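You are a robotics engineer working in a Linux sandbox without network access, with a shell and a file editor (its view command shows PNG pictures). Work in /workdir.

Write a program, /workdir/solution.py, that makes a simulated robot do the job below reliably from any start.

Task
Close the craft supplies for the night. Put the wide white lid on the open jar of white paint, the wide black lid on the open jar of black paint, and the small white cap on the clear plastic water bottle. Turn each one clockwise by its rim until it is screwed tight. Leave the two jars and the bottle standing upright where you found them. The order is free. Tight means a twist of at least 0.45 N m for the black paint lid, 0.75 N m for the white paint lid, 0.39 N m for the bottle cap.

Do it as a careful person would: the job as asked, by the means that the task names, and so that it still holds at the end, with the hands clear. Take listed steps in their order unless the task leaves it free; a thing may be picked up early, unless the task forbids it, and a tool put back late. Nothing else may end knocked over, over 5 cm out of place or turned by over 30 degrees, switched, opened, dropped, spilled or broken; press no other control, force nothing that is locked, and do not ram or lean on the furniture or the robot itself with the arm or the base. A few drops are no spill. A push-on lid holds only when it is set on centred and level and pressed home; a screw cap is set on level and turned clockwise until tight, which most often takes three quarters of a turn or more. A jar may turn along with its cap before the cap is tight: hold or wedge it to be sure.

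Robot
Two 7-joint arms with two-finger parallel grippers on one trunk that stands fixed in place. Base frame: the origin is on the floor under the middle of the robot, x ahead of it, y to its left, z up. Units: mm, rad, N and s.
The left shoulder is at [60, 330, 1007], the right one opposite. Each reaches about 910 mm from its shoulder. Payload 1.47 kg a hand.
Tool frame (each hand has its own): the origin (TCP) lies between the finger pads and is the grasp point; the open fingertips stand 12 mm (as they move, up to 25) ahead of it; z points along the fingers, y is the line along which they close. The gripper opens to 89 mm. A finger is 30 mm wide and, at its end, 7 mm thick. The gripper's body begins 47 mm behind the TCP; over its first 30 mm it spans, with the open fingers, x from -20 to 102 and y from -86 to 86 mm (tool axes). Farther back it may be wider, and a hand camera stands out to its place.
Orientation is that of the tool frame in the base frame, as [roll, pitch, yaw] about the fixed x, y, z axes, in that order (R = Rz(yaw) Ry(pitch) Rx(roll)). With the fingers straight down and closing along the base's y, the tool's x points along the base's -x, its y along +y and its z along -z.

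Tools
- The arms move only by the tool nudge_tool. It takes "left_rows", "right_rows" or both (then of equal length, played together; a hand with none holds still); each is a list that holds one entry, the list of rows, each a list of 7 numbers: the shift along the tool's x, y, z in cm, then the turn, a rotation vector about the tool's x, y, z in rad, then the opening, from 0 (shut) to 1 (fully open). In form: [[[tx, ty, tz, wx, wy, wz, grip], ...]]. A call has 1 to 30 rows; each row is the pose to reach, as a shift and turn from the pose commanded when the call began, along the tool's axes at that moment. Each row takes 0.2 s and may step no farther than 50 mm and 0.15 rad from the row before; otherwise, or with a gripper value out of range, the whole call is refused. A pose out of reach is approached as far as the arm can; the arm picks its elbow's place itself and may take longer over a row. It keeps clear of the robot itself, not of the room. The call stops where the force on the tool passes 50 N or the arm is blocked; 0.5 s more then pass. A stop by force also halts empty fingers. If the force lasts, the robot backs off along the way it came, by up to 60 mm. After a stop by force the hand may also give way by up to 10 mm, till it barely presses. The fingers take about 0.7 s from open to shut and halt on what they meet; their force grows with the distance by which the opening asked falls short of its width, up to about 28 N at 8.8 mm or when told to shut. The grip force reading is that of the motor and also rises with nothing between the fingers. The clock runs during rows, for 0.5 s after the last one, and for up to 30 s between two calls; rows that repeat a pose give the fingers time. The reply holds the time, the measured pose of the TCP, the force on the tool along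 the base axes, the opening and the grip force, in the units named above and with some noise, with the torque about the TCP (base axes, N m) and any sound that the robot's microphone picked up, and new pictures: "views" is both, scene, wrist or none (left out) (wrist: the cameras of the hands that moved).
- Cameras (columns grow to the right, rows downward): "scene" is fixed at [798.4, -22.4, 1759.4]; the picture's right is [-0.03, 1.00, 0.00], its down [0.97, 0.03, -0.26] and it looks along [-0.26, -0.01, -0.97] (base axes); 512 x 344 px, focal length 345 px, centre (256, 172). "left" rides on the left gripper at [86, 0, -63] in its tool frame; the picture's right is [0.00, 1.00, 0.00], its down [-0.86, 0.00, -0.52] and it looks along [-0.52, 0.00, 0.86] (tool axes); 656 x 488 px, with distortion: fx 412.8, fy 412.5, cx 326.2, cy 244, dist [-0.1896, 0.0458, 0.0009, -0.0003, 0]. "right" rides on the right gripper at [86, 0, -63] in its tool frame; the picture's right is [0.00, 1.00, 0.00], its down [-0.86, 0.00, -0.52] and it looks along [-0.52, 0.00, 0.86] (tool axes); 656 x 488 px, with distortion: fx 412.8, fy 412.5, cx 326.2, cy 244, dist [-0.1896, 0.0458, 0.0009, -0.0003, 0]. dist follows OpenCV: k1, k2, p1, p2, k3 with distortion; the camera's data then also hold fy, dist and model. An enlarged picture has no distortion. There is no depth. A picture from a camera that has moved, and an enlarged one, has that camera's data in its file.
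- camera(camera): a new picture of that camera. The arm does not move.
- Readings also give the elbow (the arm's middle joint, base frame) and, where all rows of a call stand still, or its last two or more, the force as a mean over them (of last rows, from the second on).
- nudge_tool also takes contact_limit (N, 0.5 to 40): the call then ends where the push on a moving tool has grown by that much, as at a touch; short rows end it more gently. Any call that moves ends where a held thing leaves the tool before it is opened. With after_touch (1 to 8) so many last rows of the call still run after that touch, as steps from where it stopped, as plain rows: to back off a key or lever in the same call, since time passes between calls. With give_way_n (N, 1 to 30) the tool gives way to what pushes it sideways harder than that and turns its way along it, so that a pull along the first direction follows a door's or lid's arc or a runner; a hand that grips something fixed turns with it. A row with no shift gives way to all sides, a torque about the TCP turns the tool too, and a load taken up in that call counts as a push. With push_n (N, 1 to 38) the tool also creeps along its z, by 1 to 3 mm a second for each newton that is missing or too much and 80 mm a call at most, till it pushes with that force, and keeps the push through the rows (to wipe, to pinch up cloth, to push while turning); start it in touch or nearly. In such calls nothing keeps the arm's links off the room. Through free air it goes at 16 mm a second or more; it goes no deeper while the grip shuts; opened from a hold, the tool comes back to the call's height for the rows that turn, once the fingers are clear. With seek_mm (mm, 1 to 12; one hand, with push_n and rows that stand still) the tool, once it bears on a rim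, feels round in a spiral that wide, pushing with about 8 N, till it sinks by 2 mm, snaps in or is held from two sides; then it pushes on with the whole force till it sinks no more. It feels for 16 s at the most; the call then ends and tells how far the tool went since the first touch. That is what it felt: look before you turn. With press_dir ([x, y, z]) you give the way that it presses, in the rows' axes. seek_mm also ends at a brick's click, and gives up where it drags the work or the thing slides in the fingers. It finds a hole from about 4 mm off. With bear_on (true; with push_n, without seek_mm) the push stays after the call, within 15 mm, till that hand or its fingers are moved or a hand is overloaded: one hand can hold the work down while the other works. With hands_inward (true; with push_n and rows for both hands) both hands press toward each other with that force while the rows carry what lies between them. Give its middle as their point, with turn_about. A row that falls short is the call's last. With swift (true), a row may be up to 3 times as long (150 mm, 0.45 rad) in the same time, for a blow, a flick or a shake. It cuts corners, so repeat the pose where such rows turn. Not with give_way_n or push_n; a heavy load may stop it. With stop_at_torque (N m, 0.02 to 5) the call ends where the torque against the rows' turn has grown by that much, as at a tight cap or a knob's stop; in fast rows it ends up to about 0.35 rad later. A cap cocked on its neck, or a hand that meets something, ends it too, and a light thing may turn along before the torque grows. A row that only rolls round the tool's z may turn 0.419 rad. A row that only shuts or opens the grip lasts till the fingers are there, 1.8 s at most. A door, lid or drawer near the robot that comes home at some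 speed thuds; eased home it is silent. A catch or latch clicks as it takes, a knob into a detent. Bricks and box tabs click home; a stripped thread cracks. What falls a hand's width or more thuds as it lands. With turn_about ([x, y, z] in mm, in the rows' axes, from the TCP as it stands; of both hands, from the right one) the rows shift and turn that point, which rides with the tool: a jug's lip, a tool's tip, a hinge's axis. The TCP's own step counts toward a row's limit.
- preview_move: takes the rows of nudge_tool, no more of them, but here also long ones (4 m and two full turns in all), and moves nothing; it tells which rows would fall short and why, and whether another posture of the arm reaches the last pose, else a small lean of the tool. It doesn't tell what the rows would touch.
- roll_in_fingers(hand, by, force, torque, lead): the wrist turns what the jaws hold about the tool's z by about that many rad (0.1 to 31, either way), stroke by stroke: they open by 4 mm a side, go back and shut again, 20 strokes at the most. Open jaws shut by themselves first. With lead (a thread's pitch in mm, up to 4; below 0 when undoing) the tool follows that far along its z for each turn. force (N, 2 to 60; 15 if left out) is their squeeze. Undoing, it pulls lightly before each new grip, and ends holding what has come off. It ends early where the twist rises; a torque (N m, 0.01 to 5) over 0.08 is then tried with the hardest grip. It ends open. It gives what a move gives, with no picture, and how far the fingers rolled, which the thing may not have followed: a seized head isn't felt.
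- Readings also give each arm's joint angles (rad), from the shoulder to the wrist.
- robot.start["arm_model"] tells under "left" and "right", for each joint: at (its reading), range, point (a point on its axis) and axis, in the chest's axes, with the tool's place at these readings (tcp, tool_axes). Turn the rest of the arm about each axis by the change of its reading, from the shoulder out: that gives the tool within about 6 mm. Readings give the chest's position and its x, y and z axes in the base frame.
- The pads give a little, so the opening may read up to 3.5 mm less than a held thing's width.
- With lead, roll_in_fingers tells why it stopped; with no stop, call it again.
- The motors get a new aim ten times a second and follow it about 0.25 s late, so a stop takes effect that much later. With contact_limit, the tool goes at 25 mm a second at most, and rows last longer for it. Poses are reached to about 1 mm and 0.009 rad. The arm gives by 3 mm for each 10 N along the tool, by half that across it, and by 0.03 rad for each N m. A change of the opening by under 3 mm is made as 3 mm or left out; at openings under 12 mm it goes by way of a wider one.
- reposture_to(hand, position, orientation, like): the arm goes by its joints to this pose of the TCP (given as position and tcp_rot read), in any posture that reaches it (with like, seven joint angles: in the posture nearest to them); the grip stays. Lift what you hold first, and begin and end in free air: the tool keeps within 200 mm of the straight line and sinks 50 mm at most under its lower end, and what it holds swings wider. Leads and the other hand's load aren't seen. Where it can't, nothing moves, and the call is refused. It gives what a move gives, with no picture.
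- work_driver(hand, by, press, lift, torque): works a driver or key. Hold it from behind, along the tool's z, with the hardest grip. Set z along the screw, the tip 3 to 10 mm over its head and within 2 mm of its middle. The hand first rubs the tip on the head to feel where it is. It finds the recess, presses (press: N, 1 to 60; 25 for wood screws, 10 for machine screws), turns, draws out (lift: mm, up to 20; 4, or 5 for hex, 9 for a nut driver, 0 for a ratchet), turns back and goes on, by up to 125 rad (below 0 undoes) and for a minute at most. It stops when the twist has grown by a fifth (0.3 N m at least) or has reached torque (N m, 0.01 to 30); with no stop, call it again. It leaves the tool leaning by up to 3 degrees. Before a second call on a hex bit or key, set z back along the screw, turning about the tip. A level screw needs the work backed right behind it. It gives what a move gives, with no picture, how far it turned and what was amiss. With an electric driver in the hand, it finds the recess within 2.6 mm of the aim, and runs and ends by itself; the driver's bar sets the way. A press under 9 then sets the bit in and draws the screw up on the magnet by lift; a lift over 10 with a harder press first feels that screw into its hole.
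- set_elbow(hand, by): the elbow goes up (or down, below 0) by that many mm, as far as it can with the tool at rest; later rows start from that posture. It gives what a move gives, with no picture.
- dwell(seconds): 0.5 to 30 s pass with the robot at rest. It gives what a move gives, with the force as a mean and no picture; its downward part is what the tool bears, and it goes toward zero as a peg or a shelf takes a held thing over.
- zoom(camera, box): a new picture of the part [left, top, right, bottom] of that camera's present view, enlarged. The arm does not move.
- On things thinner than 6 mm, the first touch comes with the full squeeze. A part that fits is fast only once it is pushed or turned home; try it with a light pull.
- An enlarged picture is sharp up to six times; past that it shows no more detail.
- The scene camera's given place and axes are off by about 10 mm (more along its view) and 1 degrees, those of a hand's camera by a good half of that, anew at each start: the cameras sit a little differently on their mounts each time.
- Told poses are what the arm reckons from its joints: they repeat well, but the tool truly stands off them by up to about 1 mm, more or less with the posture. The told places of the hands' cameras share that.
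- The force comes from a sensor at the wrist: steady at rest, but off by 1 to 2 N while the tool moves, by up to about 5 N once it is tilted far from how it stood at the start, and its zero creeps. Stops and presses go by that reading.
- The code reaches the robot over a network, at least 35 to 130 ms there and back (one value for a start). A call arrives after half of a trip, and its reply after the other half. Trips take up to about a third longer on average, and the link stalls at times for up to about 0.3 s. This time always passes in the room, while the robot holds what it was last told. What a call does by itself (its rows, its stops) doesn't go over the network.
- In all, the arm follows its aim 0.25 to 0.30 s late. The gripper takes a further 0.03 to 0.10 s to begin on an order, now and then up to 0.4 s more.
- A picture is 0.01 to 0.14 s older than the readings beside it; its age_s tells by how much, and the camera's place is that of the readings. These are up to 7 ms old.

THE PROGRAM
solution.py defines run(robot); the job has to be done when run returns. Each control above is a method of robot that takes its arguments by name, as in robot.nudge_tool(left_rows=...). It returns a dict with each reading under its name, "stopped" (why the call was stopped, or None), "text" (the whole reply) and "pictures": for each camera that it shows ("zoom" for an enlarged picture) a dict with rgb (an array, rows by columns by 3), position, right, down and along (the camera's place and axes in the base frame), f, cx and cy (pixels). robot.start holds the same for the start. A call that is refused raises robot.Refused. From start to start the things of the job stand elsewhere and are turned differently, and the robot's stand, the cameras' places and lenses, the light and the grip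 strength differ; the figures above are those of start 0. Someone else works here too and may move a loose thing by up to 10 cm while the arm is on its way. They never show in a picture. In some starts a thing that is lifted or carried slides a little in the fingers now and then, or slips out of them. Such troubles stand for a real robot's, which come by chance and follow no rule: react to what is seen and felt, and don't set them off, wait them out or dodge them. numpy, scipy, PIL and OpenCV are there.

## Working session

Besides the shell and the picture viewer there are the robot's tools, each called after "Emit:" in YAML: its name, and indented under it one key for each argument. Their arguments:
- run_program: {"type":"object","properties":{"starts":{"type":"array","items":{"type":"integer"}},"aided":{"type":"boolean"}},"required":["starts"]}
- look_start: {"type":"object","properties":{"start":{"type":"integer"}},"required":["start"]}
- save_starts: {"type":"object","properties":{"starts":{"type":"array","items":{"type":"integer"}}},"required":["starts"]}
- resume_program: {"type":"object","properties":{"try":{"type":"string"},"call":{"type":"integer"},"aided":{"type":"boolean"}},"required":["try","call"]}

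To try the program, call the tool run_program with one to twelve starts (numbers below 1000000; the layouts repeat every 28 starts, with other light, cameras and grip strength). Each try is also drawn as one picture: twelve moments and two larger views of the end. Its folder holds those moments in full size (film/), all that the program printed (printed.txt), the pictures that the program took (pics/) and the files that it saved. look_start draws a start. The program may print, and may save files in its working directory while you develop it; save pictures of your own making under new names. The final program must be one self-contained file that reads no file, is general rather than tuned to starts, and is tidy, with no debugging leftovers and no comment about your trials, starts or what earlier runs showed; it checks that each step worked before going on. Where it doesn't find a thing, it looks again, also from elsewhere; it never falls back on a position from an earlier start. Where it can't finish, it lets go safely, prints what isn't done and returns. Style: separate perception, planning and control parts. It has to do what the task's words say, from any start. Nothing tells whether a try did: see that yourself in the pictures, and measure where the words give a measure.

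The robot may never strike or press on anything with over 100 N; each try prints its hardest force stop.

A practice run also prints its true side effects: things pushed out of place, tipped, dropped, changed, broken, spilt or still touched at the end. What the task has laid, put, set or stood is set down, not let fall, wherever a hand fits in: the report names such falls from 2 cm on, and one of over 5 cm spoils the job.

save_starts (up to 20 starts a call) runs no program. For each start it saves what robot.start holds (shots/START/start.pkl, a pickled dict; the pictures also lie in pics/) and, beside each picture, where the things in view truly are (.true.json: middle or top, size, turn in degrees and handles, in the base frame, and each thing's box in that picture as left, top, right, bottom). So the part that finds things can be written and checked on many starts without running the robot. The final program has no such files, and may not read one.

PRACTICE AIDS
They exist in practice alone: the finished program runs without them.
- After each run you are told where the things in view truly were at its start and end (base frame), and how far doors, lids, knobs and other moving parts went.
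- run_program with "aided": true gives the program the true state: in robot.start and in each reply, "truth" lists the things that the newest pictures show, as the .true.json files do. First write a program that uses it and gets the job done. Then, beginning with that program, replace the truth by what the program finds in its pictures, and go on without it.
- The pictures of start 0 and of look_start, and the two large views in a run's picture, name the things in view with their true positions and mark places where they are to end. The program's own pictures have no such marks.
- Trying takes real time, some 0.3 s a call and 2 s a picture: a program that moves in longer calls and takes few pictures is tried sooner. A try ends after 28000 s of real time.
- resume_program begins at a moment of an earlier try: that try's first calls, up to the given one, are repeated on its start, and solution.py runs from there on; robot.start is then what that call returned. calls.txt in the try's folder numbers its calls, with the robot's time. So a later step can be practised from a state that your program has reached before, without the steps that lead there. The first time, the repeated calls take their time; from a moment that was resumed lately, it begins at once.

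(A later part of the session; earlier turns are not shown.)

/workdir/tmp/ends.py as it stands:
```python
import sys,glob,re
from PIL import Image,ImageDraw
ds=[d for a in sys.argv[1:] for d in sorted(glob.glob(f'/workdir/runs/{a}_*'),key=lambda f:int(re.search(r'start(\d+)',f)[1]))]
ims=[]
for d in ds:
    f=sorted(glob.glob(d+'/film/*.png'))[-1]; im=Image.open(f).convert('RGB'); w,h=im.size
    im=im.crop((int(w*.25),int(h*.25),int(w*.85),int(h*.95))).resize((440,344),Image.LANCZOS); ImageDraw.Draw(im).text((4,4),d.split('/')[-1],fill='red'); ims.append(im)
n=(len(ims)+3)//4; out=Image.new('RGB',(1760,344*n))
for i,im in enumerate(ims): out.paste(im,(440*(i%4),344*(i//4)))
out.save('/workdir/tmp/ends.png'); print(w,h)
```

Emit:
run_program:
  starts: [132,133,134,135,136,137,138,139]

```text
start 132: the program ran to its end; ended at 498 s after 300 calls; force stops 0; side effects: none; picture: runs/047_start132/film.png
truly, at the start (base frame, mm): white paint jar middle [441.0, 86.0, 793.0], turned 22.0 degrees; black paint jar middle [448.0, -147.0, 793.0], turned 6.0 degrees; water bottle middle [654.0, 60.0, 854.0], turned 113.0 degrees; white paint lid middle [530.0, 170.0, 766.0], turned -90.0 degrees; black paint lid middle [530.0, -170.0, 766.0], turned -90.0 degrees
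truly, at the end (base frame, mm): white paint jar middle [441.0, 87.0, 793.0], turned 23.0 degrees; black paint jar middle [447.0, -148.0, 793.0], turned 5.0 degrees; water bottle middle [654.0, 59.0, 854.0], turned 113.0 degrees; black paint lid middle [447.0, -148.0, 823.0], turned 17.0 degrees; white paint lid middle [441.0, 87.0, 823.0], turned 13.0 degrees
truly, parts that move: loaded glue stick slides from 0 (shut) to 126 (open) mm: 0 at the start, 0 to 0 on the way, 0 at the end; glue gun trigger turns from 0 (shut) to 17 (open) degrees: -0 at the start, -0 to -0 on the way, -0 at the end
All three lids are screwed tight.

start 133: the program ran to its end; ended at 654 s after 384 calls; force stops 0; side effects: none; picture: runs/047_start133/film.png
truly, at the start (base frame, mm): white paint jar middle [318.0, 70.0, 793.0], turned 14.0 degrees; black paint jar middle [395.0, -240.0, 793.0], turned 26.0 degrees; water bottle middle [733.0, 46.0, 854.0], turned -170.0 degrees; black paint lid middle [380.0, -120.0, 766.0], turned -90.0 degrees; bottle cap middle [520.0, -80.0, 768.0], turned -90.0 degrees; white paint lid middle [380.0, 220.0, 766.0], turned -90.0 degrees; high digit cube middle [595.0, -145.0, 774.0], turned -73.0 degrees
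truly, at the end (base frame, mm): white paint jar middle [319.0, 70.0, 793.0], turned 10.0 degrees; black paint jar middle [397.0, -241.0, 793.0], turned 24.0 degrees; water bottle middle [733.0, 46.0, 854.0], turned -154.0 degrees; black paint lid middle [397.0, -241.0, 823.0], turned 16.0 degrees; blank plaque middle [585.0, 330.0, 766.0], turned -86.0 degrees; white paint lid middle [319.0, 70.0, 823.0], turned 11.0 degrees; rough plaque middle [580.0, 530.0, 766.0], turned -95.0 degrees; glue gun cord middle [585.0, -559.0, 768.0]
truly, parts that move: loaded glue stick slides from 0 (shut) to 126 (open) mm: 0 at the start, 0 to 0 on the way, 0 at the end; glue gun trigger turns from 0 (shut) to 17 (open) degrees: -0 at the start, -0 to -0 on the way, -0 at the end; feed carriage slides from 0 (shut) to 5 (open) mm: -0 at the start, -0 to -0 on the way, -0 at the end
Trying again, because the bottle slid down in the fingers.
All three lids are screwed tight.

start 134: the program ran to its end; ended at 823 s after 535 calls; force stops 0; side effects: none; picture: runs/047_start134/film.png
truly, at the start (base frame, mm): white paint jar middle [658.0, 165.0, 793.0], turned 176.0 degrees; black paint jar middle [621.0, -9.0, 793.0], turned 33.0 degrees; water bottle middle [737.0, -76.0, 854.0], turned 86.0 degrees; white paint lid middle [530.0, 220.0, 766.0], turned -90.0 degrees; black paint lid middle [530.0, -120.0, 766.0], turned -90.0 degrees
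truly, at the end (base frame, mm): white paint jar middle [657.0, 165.0, 793.0], turned 175.0 degrees; black paint jar middle [621.0, -8.0, 793.0], turned 33.0 degrees; water bottle middle [735.0, -77.0, 854.0], turned 93.0 degrees
truly, parts that move: loaded glue stick slides from 0 (shut) to 126 (open) mm: 0 at the start, 0 to 0 on the way, 0 at the end; glue gun trigger turns from 0 (shut) to 17 (open) degrees: -0 at the start, -0 to -0 on the way, -0 at the end
Trying again, because the white jar slid down in the fingers.
All three lids are screwed tight.

start 135: the program ran to its end; ended at 806 s after 525 calls; force stops 0; side effects: none; picture: runs/047_start135/film.png
truly, at the start (base frame, mm): white paint jar middle [592.0, 280.0, 793.0], turned -104.0 degrees; black paint jar middle [797.0, 31.0, 793.0], turned 100.0 degrees; water bottle middle [737.0, -103.0, 854.0], turned -180.0 degrees; black paint lid middle [530.0, -170.0, 766.0], turned -90.0 degrees
truly, at the end (base frame, mm): white paint jar middle [593.0, 280.0, 793.0], turned -108.0 degrees; black paint jar middle [798.0, 30.0, 793.0], turned 100.0 degrees; water bottle middle [738.0, -103.0, 854.0], turned -178.0 degrees; white paint lid middle [593.0, 280.0, 823.0], turned 12.0 degrees
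truly, parts that move: loaded glue stick slides from 0 (shut) to 126 (open) mm: 0 at the start, 0 to 0 on the way, 0 at the end; glue gun trigger turns from 0 (shut) to 17 (open) degrees: -0 at the start, -0 to -0 on the way, -0 at the end
All three lids are screwed tight.

start 136: the program ran to its end; ended at 643 s after 397 calls; force stops 0; side effects: none; picture: runs/047_start136/film.png
truly, at the start (base frame, mm): white paint jar middle [664.0, -3.0, 793.0], turned -160.0 degrees; black paint jar middle [559.0, -77.0, 793.0], turned -89.0 degrees; water bottle middle [798.0, -37.0, 854.0], turned -169.0 degrees; black paint lid middle [580.0, -170.0, 766.0], turned -90.0 degrees
truly, at the end (base frame, mm): white paint jar middle [664.0, -3.0, 793.0], turned -160.0 degrees; black paint jar middle [559.0, -77.0, 793.0], turned -89.0 degrees; water bottle middle [799.0, -39.0, 854.0], turned -176.0 degrees
truly, parts that move: loaded glue stick slides from 0 (shut) to 126 (open) mm: 0 at the start, 0 to 0 on the way, 0 at the end; glue gun trigger turns from 0 (shut) to 17 (open) degrees: -0 at the start, -0 to -0 on the way, -0 at the end
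Trying again, because the bottle slid down in the fingers.
All three lids are screwed tight.

start 137: the program ran to its end; ended at 750 s after 487 calls; force stops 0; side effects: none; picture: runs/047_start137/film.png
truly, at the start (base frame, mm): white paint jar middle [408.0, 47.0, 793.0], turned 110.0 degrees; black paint jar middle [387.0, -40.0, 793.0], turned 87.0 degrees; water bottle middle [607.0, 85.0, 854.0], turned 170.0 degrees; white paint lid middle [480.0, 220.0, 766.0], turned -90.0 degrees; black paint lid middle [480.0, -120.0, 766.0], turned -90.0 degrees; wood offcut middle [669.0, 141.0, 764.0], turned -105.0 degrees
truly, at the end (base frame, mm): white paint jar middle [408.0, 48.0, 793.0], turned 106.0 degrees; black paint jar middle [387.0, -40.0, 793.0], turned 87.0 degrees; water bottle middle [606.0, 83.0, 854.0], turned 170.0 degrees; white paint lid middle [408.0, 48.0, 823.0], turned -15.0 degrees; bottle cap middle [606.0, 83.0, 944.0], turned 4.0 degrees; black paint lid middle [387.0, -40.0, 823.0], turned 32.0 degrees
truly, parts that move: loaded glue stick slides from 0 (shut) to 126 (open) mm: 0 at the start, 0 to 0 on the way, 0 at the end; glue gun trigger turns from 0 (shut) to 17 (open) degrees: -0 at the start, -0 to -0 on the way, -0 at the end
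All three lids are screwed tight.

start 138: the program ran to its end; ended at 594 s after 348 calls; force stops 0; side effects: none; picture: runs/047_start138/film.png
truly, at the start (base frame, mm): white paint jar middle [404.0, 12.0, 793.0], turned 156.0 degrees; black paint jar middle [589.0, -225.0, 793.0], turned -99.0 degrees; water bottle middle [608.0, 84.0, 854.0], turned 84.0 degrees; black paint lid middle [480.0, -120.0, 766.0], turned -90.0 degrees; white paint lid middle [480.0, 220.0, 766.0], turned -90.0 degrees
truly, at the end (base frame, mm): white paint jar middle [404.0, 12.0, 793.0], turned 155.0 degrees; black paint jar middle [587.0, -225.0, 793.0], turned -104.0 degrees; water bottle middle [607.0, 82.0, 854.0], turned 84.0 degrees; black paint lid middle [587.0, -225.0, 823.0], turned 22.0 degrees; bottle cap middle [607.0, 82.0, 944.0], turned 3.0 degrees
truly, parts that move: loaded glue stick slides from 0 (shut) to 126 (open) mm: 0 at the start, 0 to 0 on the way, 0 at the end; glue gun trigger turns from 0 (shut) to 17 (open) degrees: -0 at the start, -0 to -0 on the way, -0 at the end
All three lids are screwed tight.

start 139: the program ran to its end; ended at 794 s after 515 calls; force stops 0; side effects: none; picture: runs/047_start139/film.png
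truly, at the start (base frame, mm): white paint jar middle [548.0, 279.0, 793.0], turned 140.0 degrees; black paint jar middle [549.0, 50.0, 793.0], turned 31.0 degrees; water bottle middle [863.0, 159.0, 854.0], turned -19.0 degrees; black paint lid middle [530.0, -170.0, 766.0], turned -90.0 degrees; bottle cap middle [670.0, -130.0, 768.0], turned -90.0 degrees; white paint lid middle [530.0, 170.0, 766.0], turned -90.0 degrees
truly, at the end (base frame, mm): white paint jar middle [548.0, 279.0, 793.0], turned 146.0 degrees; black paint jar middle [549.0, 50.0, 793.0], turned 30.0 degrees; water bottle middle [864.0, 158.0, 854.0], turned -9.0 degrees; white paint lid middle [548.0, 279.0, 823.0], turned 18.0 degrees
truly, parts that move: loaded glue stick slides from 0 (shut) to 126 (open) mm: 0 at the start, 0 to 0 on the way, 0 at the end; glue gun trigger turns from 0 (shut) to 17 (open) degrees: -0 at the start, -0 to -0 on the way, -0 at the end
All three lids are screwed tight.
```

```bash
cd /workdir && python3 tmp/ends.py 047 && python3 - <<'E'
from PIL import Image
import glob
fs=['runs/045_start117/pics/287_left.png','runs/045_start117/pics/291_right.png','runs/045_start117/pics/293_right.png']
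out=Image.new('RGB',(656*3,488))
for i,f in enumerate(fs): out.paste(Image.open(f).convert('RGB'),(656*i,0))
out.save('tmp/s117.png')
E
cat runs/045_start117/pics/291_right.json; echo; cat runs/045_start117/pics/293_right.json; grep -n "met something" -B22 -A6 solution.py | sed -n 1,150p
```

```text
640 400
{"position": [776.5, -125.4, 896.5], "right": [0.0502, -0.9987, 0.0034], "down": [-0.7534, -0.0356, 0.6566], "along": [-0.6557, -0.0355, -0.7542], "f": 412.8, "cx": 326.2, "cy": 244.0, "fy": 412.5, "dist": [-0.1896, 0.0458, 0.0009, -0.0003, 0], "model": "radial", "age_s": 0.039}
{"position": [767.5, -125.5, 864.6], "right": [0.0588, -0.9983, -0.0053], "down": [-0.7512, -0.0478, 0.6584], "along": [-0.6575, -0.0347, -0.7527], "f": 412.8, "cx": 326.2, "cy": 244.0, "fy": 412.5, "dist": [-0.1896, 0.0458, 0.0009, -0.0003, 0], "model": "radial", "age_s": 0.047}1275-                     np.full(len(poses), self.opening[hand] / FULL_OPENING)]
1276-        reply = self.note(self.robot.nudge_tool(**{f"{hand}_rows": [rows.tolist()]}, **options))
1277-        self.heading[hand] = poses[-1, 3]
1278-        return bool(reply["stopped"])
1279-
1280-    def move(self, hand, waypoints, step=30.0, turn=0.12):
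1281-        """Through the waypoints, with a short halt at each so that no corner is cut."""
1282-        corners = [self.pose(hand), *waypoints]
1283-        poses = np.vstack([np.vstack([densify(leg, step, turn), leg[1]])
1284-                           for leg in zip(corners[:-1], corners[1:])])
1285-        for part in np.array_split(poses, int(np.ceil(len(poses) / 24))):
1286-            if self.play(hand, part):
1287-                raise Trouble(f"the {hand} hand was stopped: {self.readings['stopped']}")
1288-            if np.linalg.norm((self.pose(hand) - part[-1])[:3]) > 8:
1289-                raise Trouble(f"the {hand} hand fell short of its aim")
1290-
1291-    def rise(self, hand, z):
1292-        """Straight up to a height, or as far as the arm gets."""
1293-        pose = self.pose(hand)
1294-        self.play(hand, densify([pose, shifted(pose, max(z - pose[2], 0.0) * UP)]))
1295-
1296-    def feel(self, hand, goal, limit, step=4.0):
1297:        """Slowly toward the goal; tells whether the hand met something."""
1298-        poses = densify([self.pose(hand), goal], step)
1299-        return any(self.play(hand, part, contact_limit=limit)
1300-                   for part in np.array_split(poses, int(np.ceil(len(poses) / 30))))
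1301-
1302-    def rest(self, hand):
1303-        rows = [[0.0] * 6 + [self.opening[hand] / FULL_OPENING]] * 3
--
1401-
1402-    def reach(self, plan, room, onward=()):
1403-        """Bring the open fingers round a thing, looking for it twice on the way; gives its foot.
1404-
1405-        The robot may have placed its elbow otherwise than planned, so the rest of the way is checked anew.
1406-        """
1407-        hand, name, grip = plan.hand, plan.name, plan.grip
1408-        self.hands.opening[hand] = grip.opening
1409-        self.hands.move(hand, plan.way)
1410-        rest = [plan.way[-1], grip.pose(room.feet[name], plan.heading), *onward]
1411-        if self.planner.arms[hand].follow(self.hands.joints(hand), rest, room.without(name), 0.0) is None:
1412-            raise Trouble(f"the {hand} arm has no room in the posture that it has taken")
1413-        foot = self.eyes.locate(hand, name, self.closed, room.feet[name])
1414-        self.around[hand] = grip, foot
1415-        self.hands.move(hand, [backed(grip.pose(foot, plan.heading), grip.standoff - 35.0)], 12.0)
1416-        foot = self.eyes.locate(hand, name, self.closed, foot)
1417-        self.enclose(hand, name, grip, foot, plan.heading)
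1418-        return foot
1419-
1420-    def enclose(self, hand, name, grip, foot, heading):
1421-        self.around[hand] = grip, foot
1422-        if self.hands.feel(hand, grip.pose(foot, heading), 3.0, 5.0):
1423:            raise Trouble(f"the {hand} hand met something on its way to the {name}")
1424-
1425-    def holds(self, hand, name):
1426-        return abs(self.hands.width(hand) + 1.0 - 2 * SHAPES[name].radius) < 4.5
1427-
1428-    def check_hold(self, hand, name):
1429-        if not self.holds(hand, name):
```

View /workdir/tmp/ends.png

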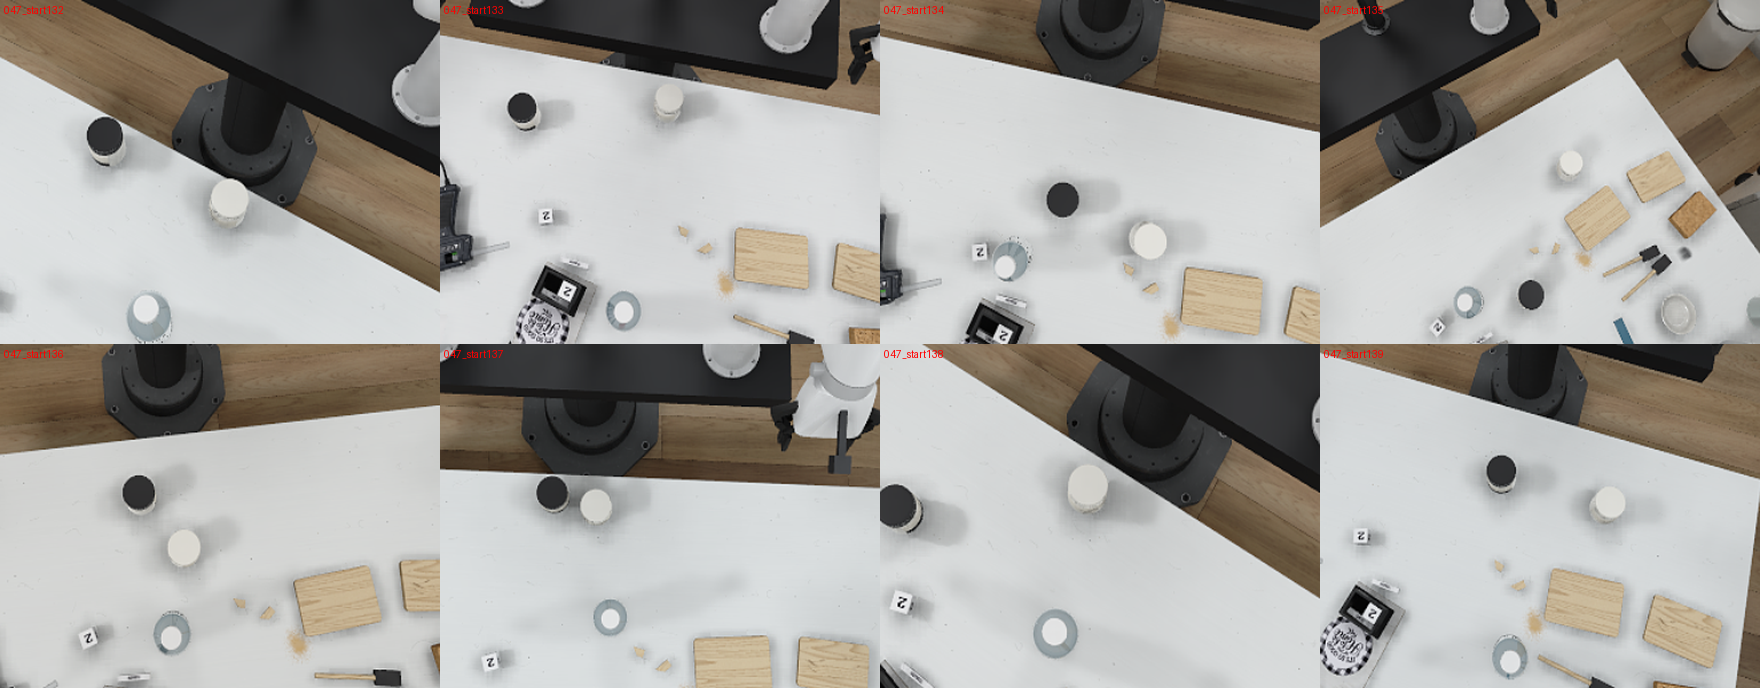

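View /workdir/tmp/s117.png

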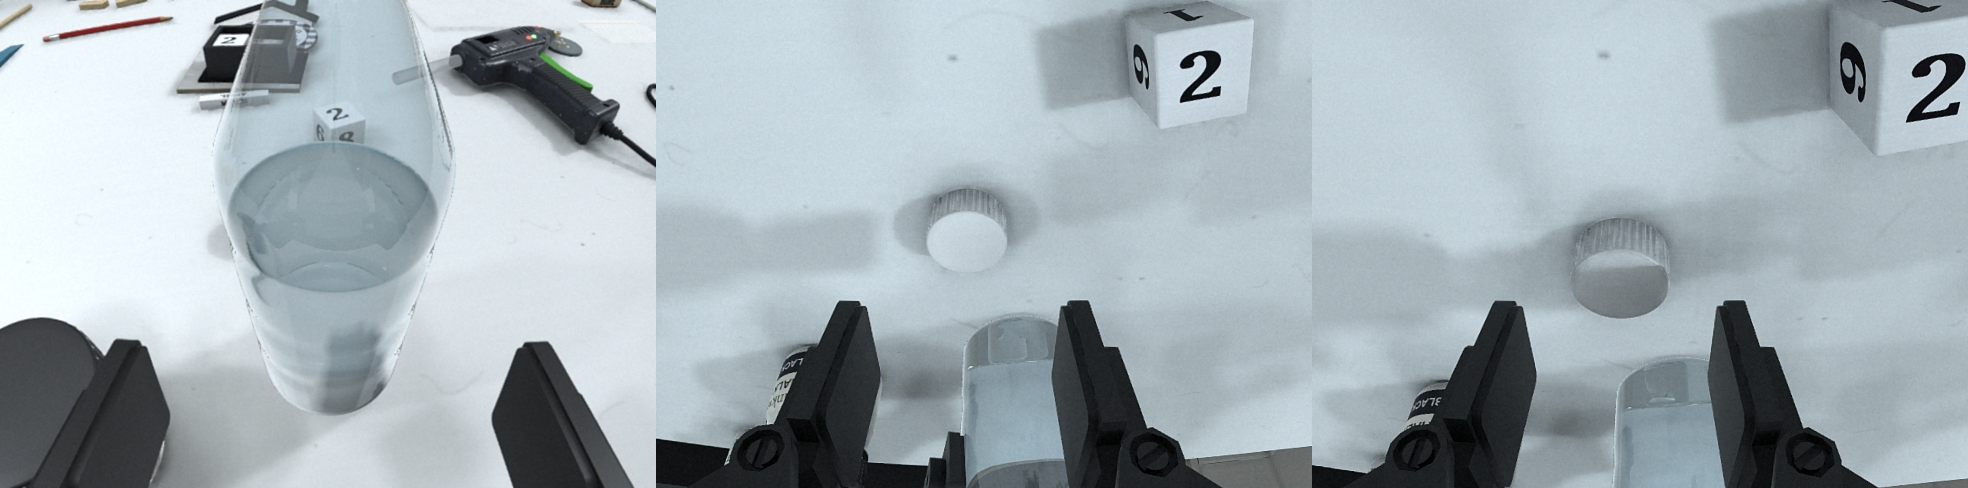

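```bash
cd /workdir && md5sum solution.py && md5sum runs/04[567]_start*/solution.py | cut -d' ' -f1 | sort | uniq -c && grep -c "All three lids are screwed tight" runs/04[567]_start*/printed.txt | cut -d: -f2 | sort | uniq -c && grep -v "All three lids" runs/04[567]_start*/printed.txt; grep -nE "open\(|pickle|truth|imwrite|\.save\(" solution.py
```

```text
9e68e1a8ac773d9f375f58a646e259e1  solution.py
     28 9e68e1a8ac773d9f375f58a646e259e1
     28 1
runs/045_start116/printed.txt:Trying again, because the white jar slid down in the fingers.
runs/045_start116/printed.txt:Trying again, because the white lid does not go on as it sits in the fingers.
runs/045_start117/printed.txt:Trying again, because the right hand met something on its way to the cap.
runs/045_start119/printed.txt:Trying again, because the right arm has no room in the posture that it has taken.
runs/045_start120/printed.txt:Trying again, because the white lid slipped out of the fingers.
runs/045_start120/printed.txt:Trying again, because the bottle slid down in the fingers.
runs/045_start123/printed.txt:Trying again, because the white lid does not go on as it sits in the fingers.
runs/046_start125/printed.txt:Trying again, because the black lid slipped out of the fingers.
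runs/046_start125/printed.txt:Trying again, because the black lid slipped out of the fingers.
runs/046_start130/printed.txt:Trying again, because the white lid does not go on as it sits in the fingers.
runs/047_start133/printed.txt:Trying again, because the bottle slid down in the fingers.
runs/047_start134/printed.txt:Trying again, because the white jar slid down in the fingers.
runs/047_start136/printed.txt:Trying again, because the bottle slid down in the fingers.
```

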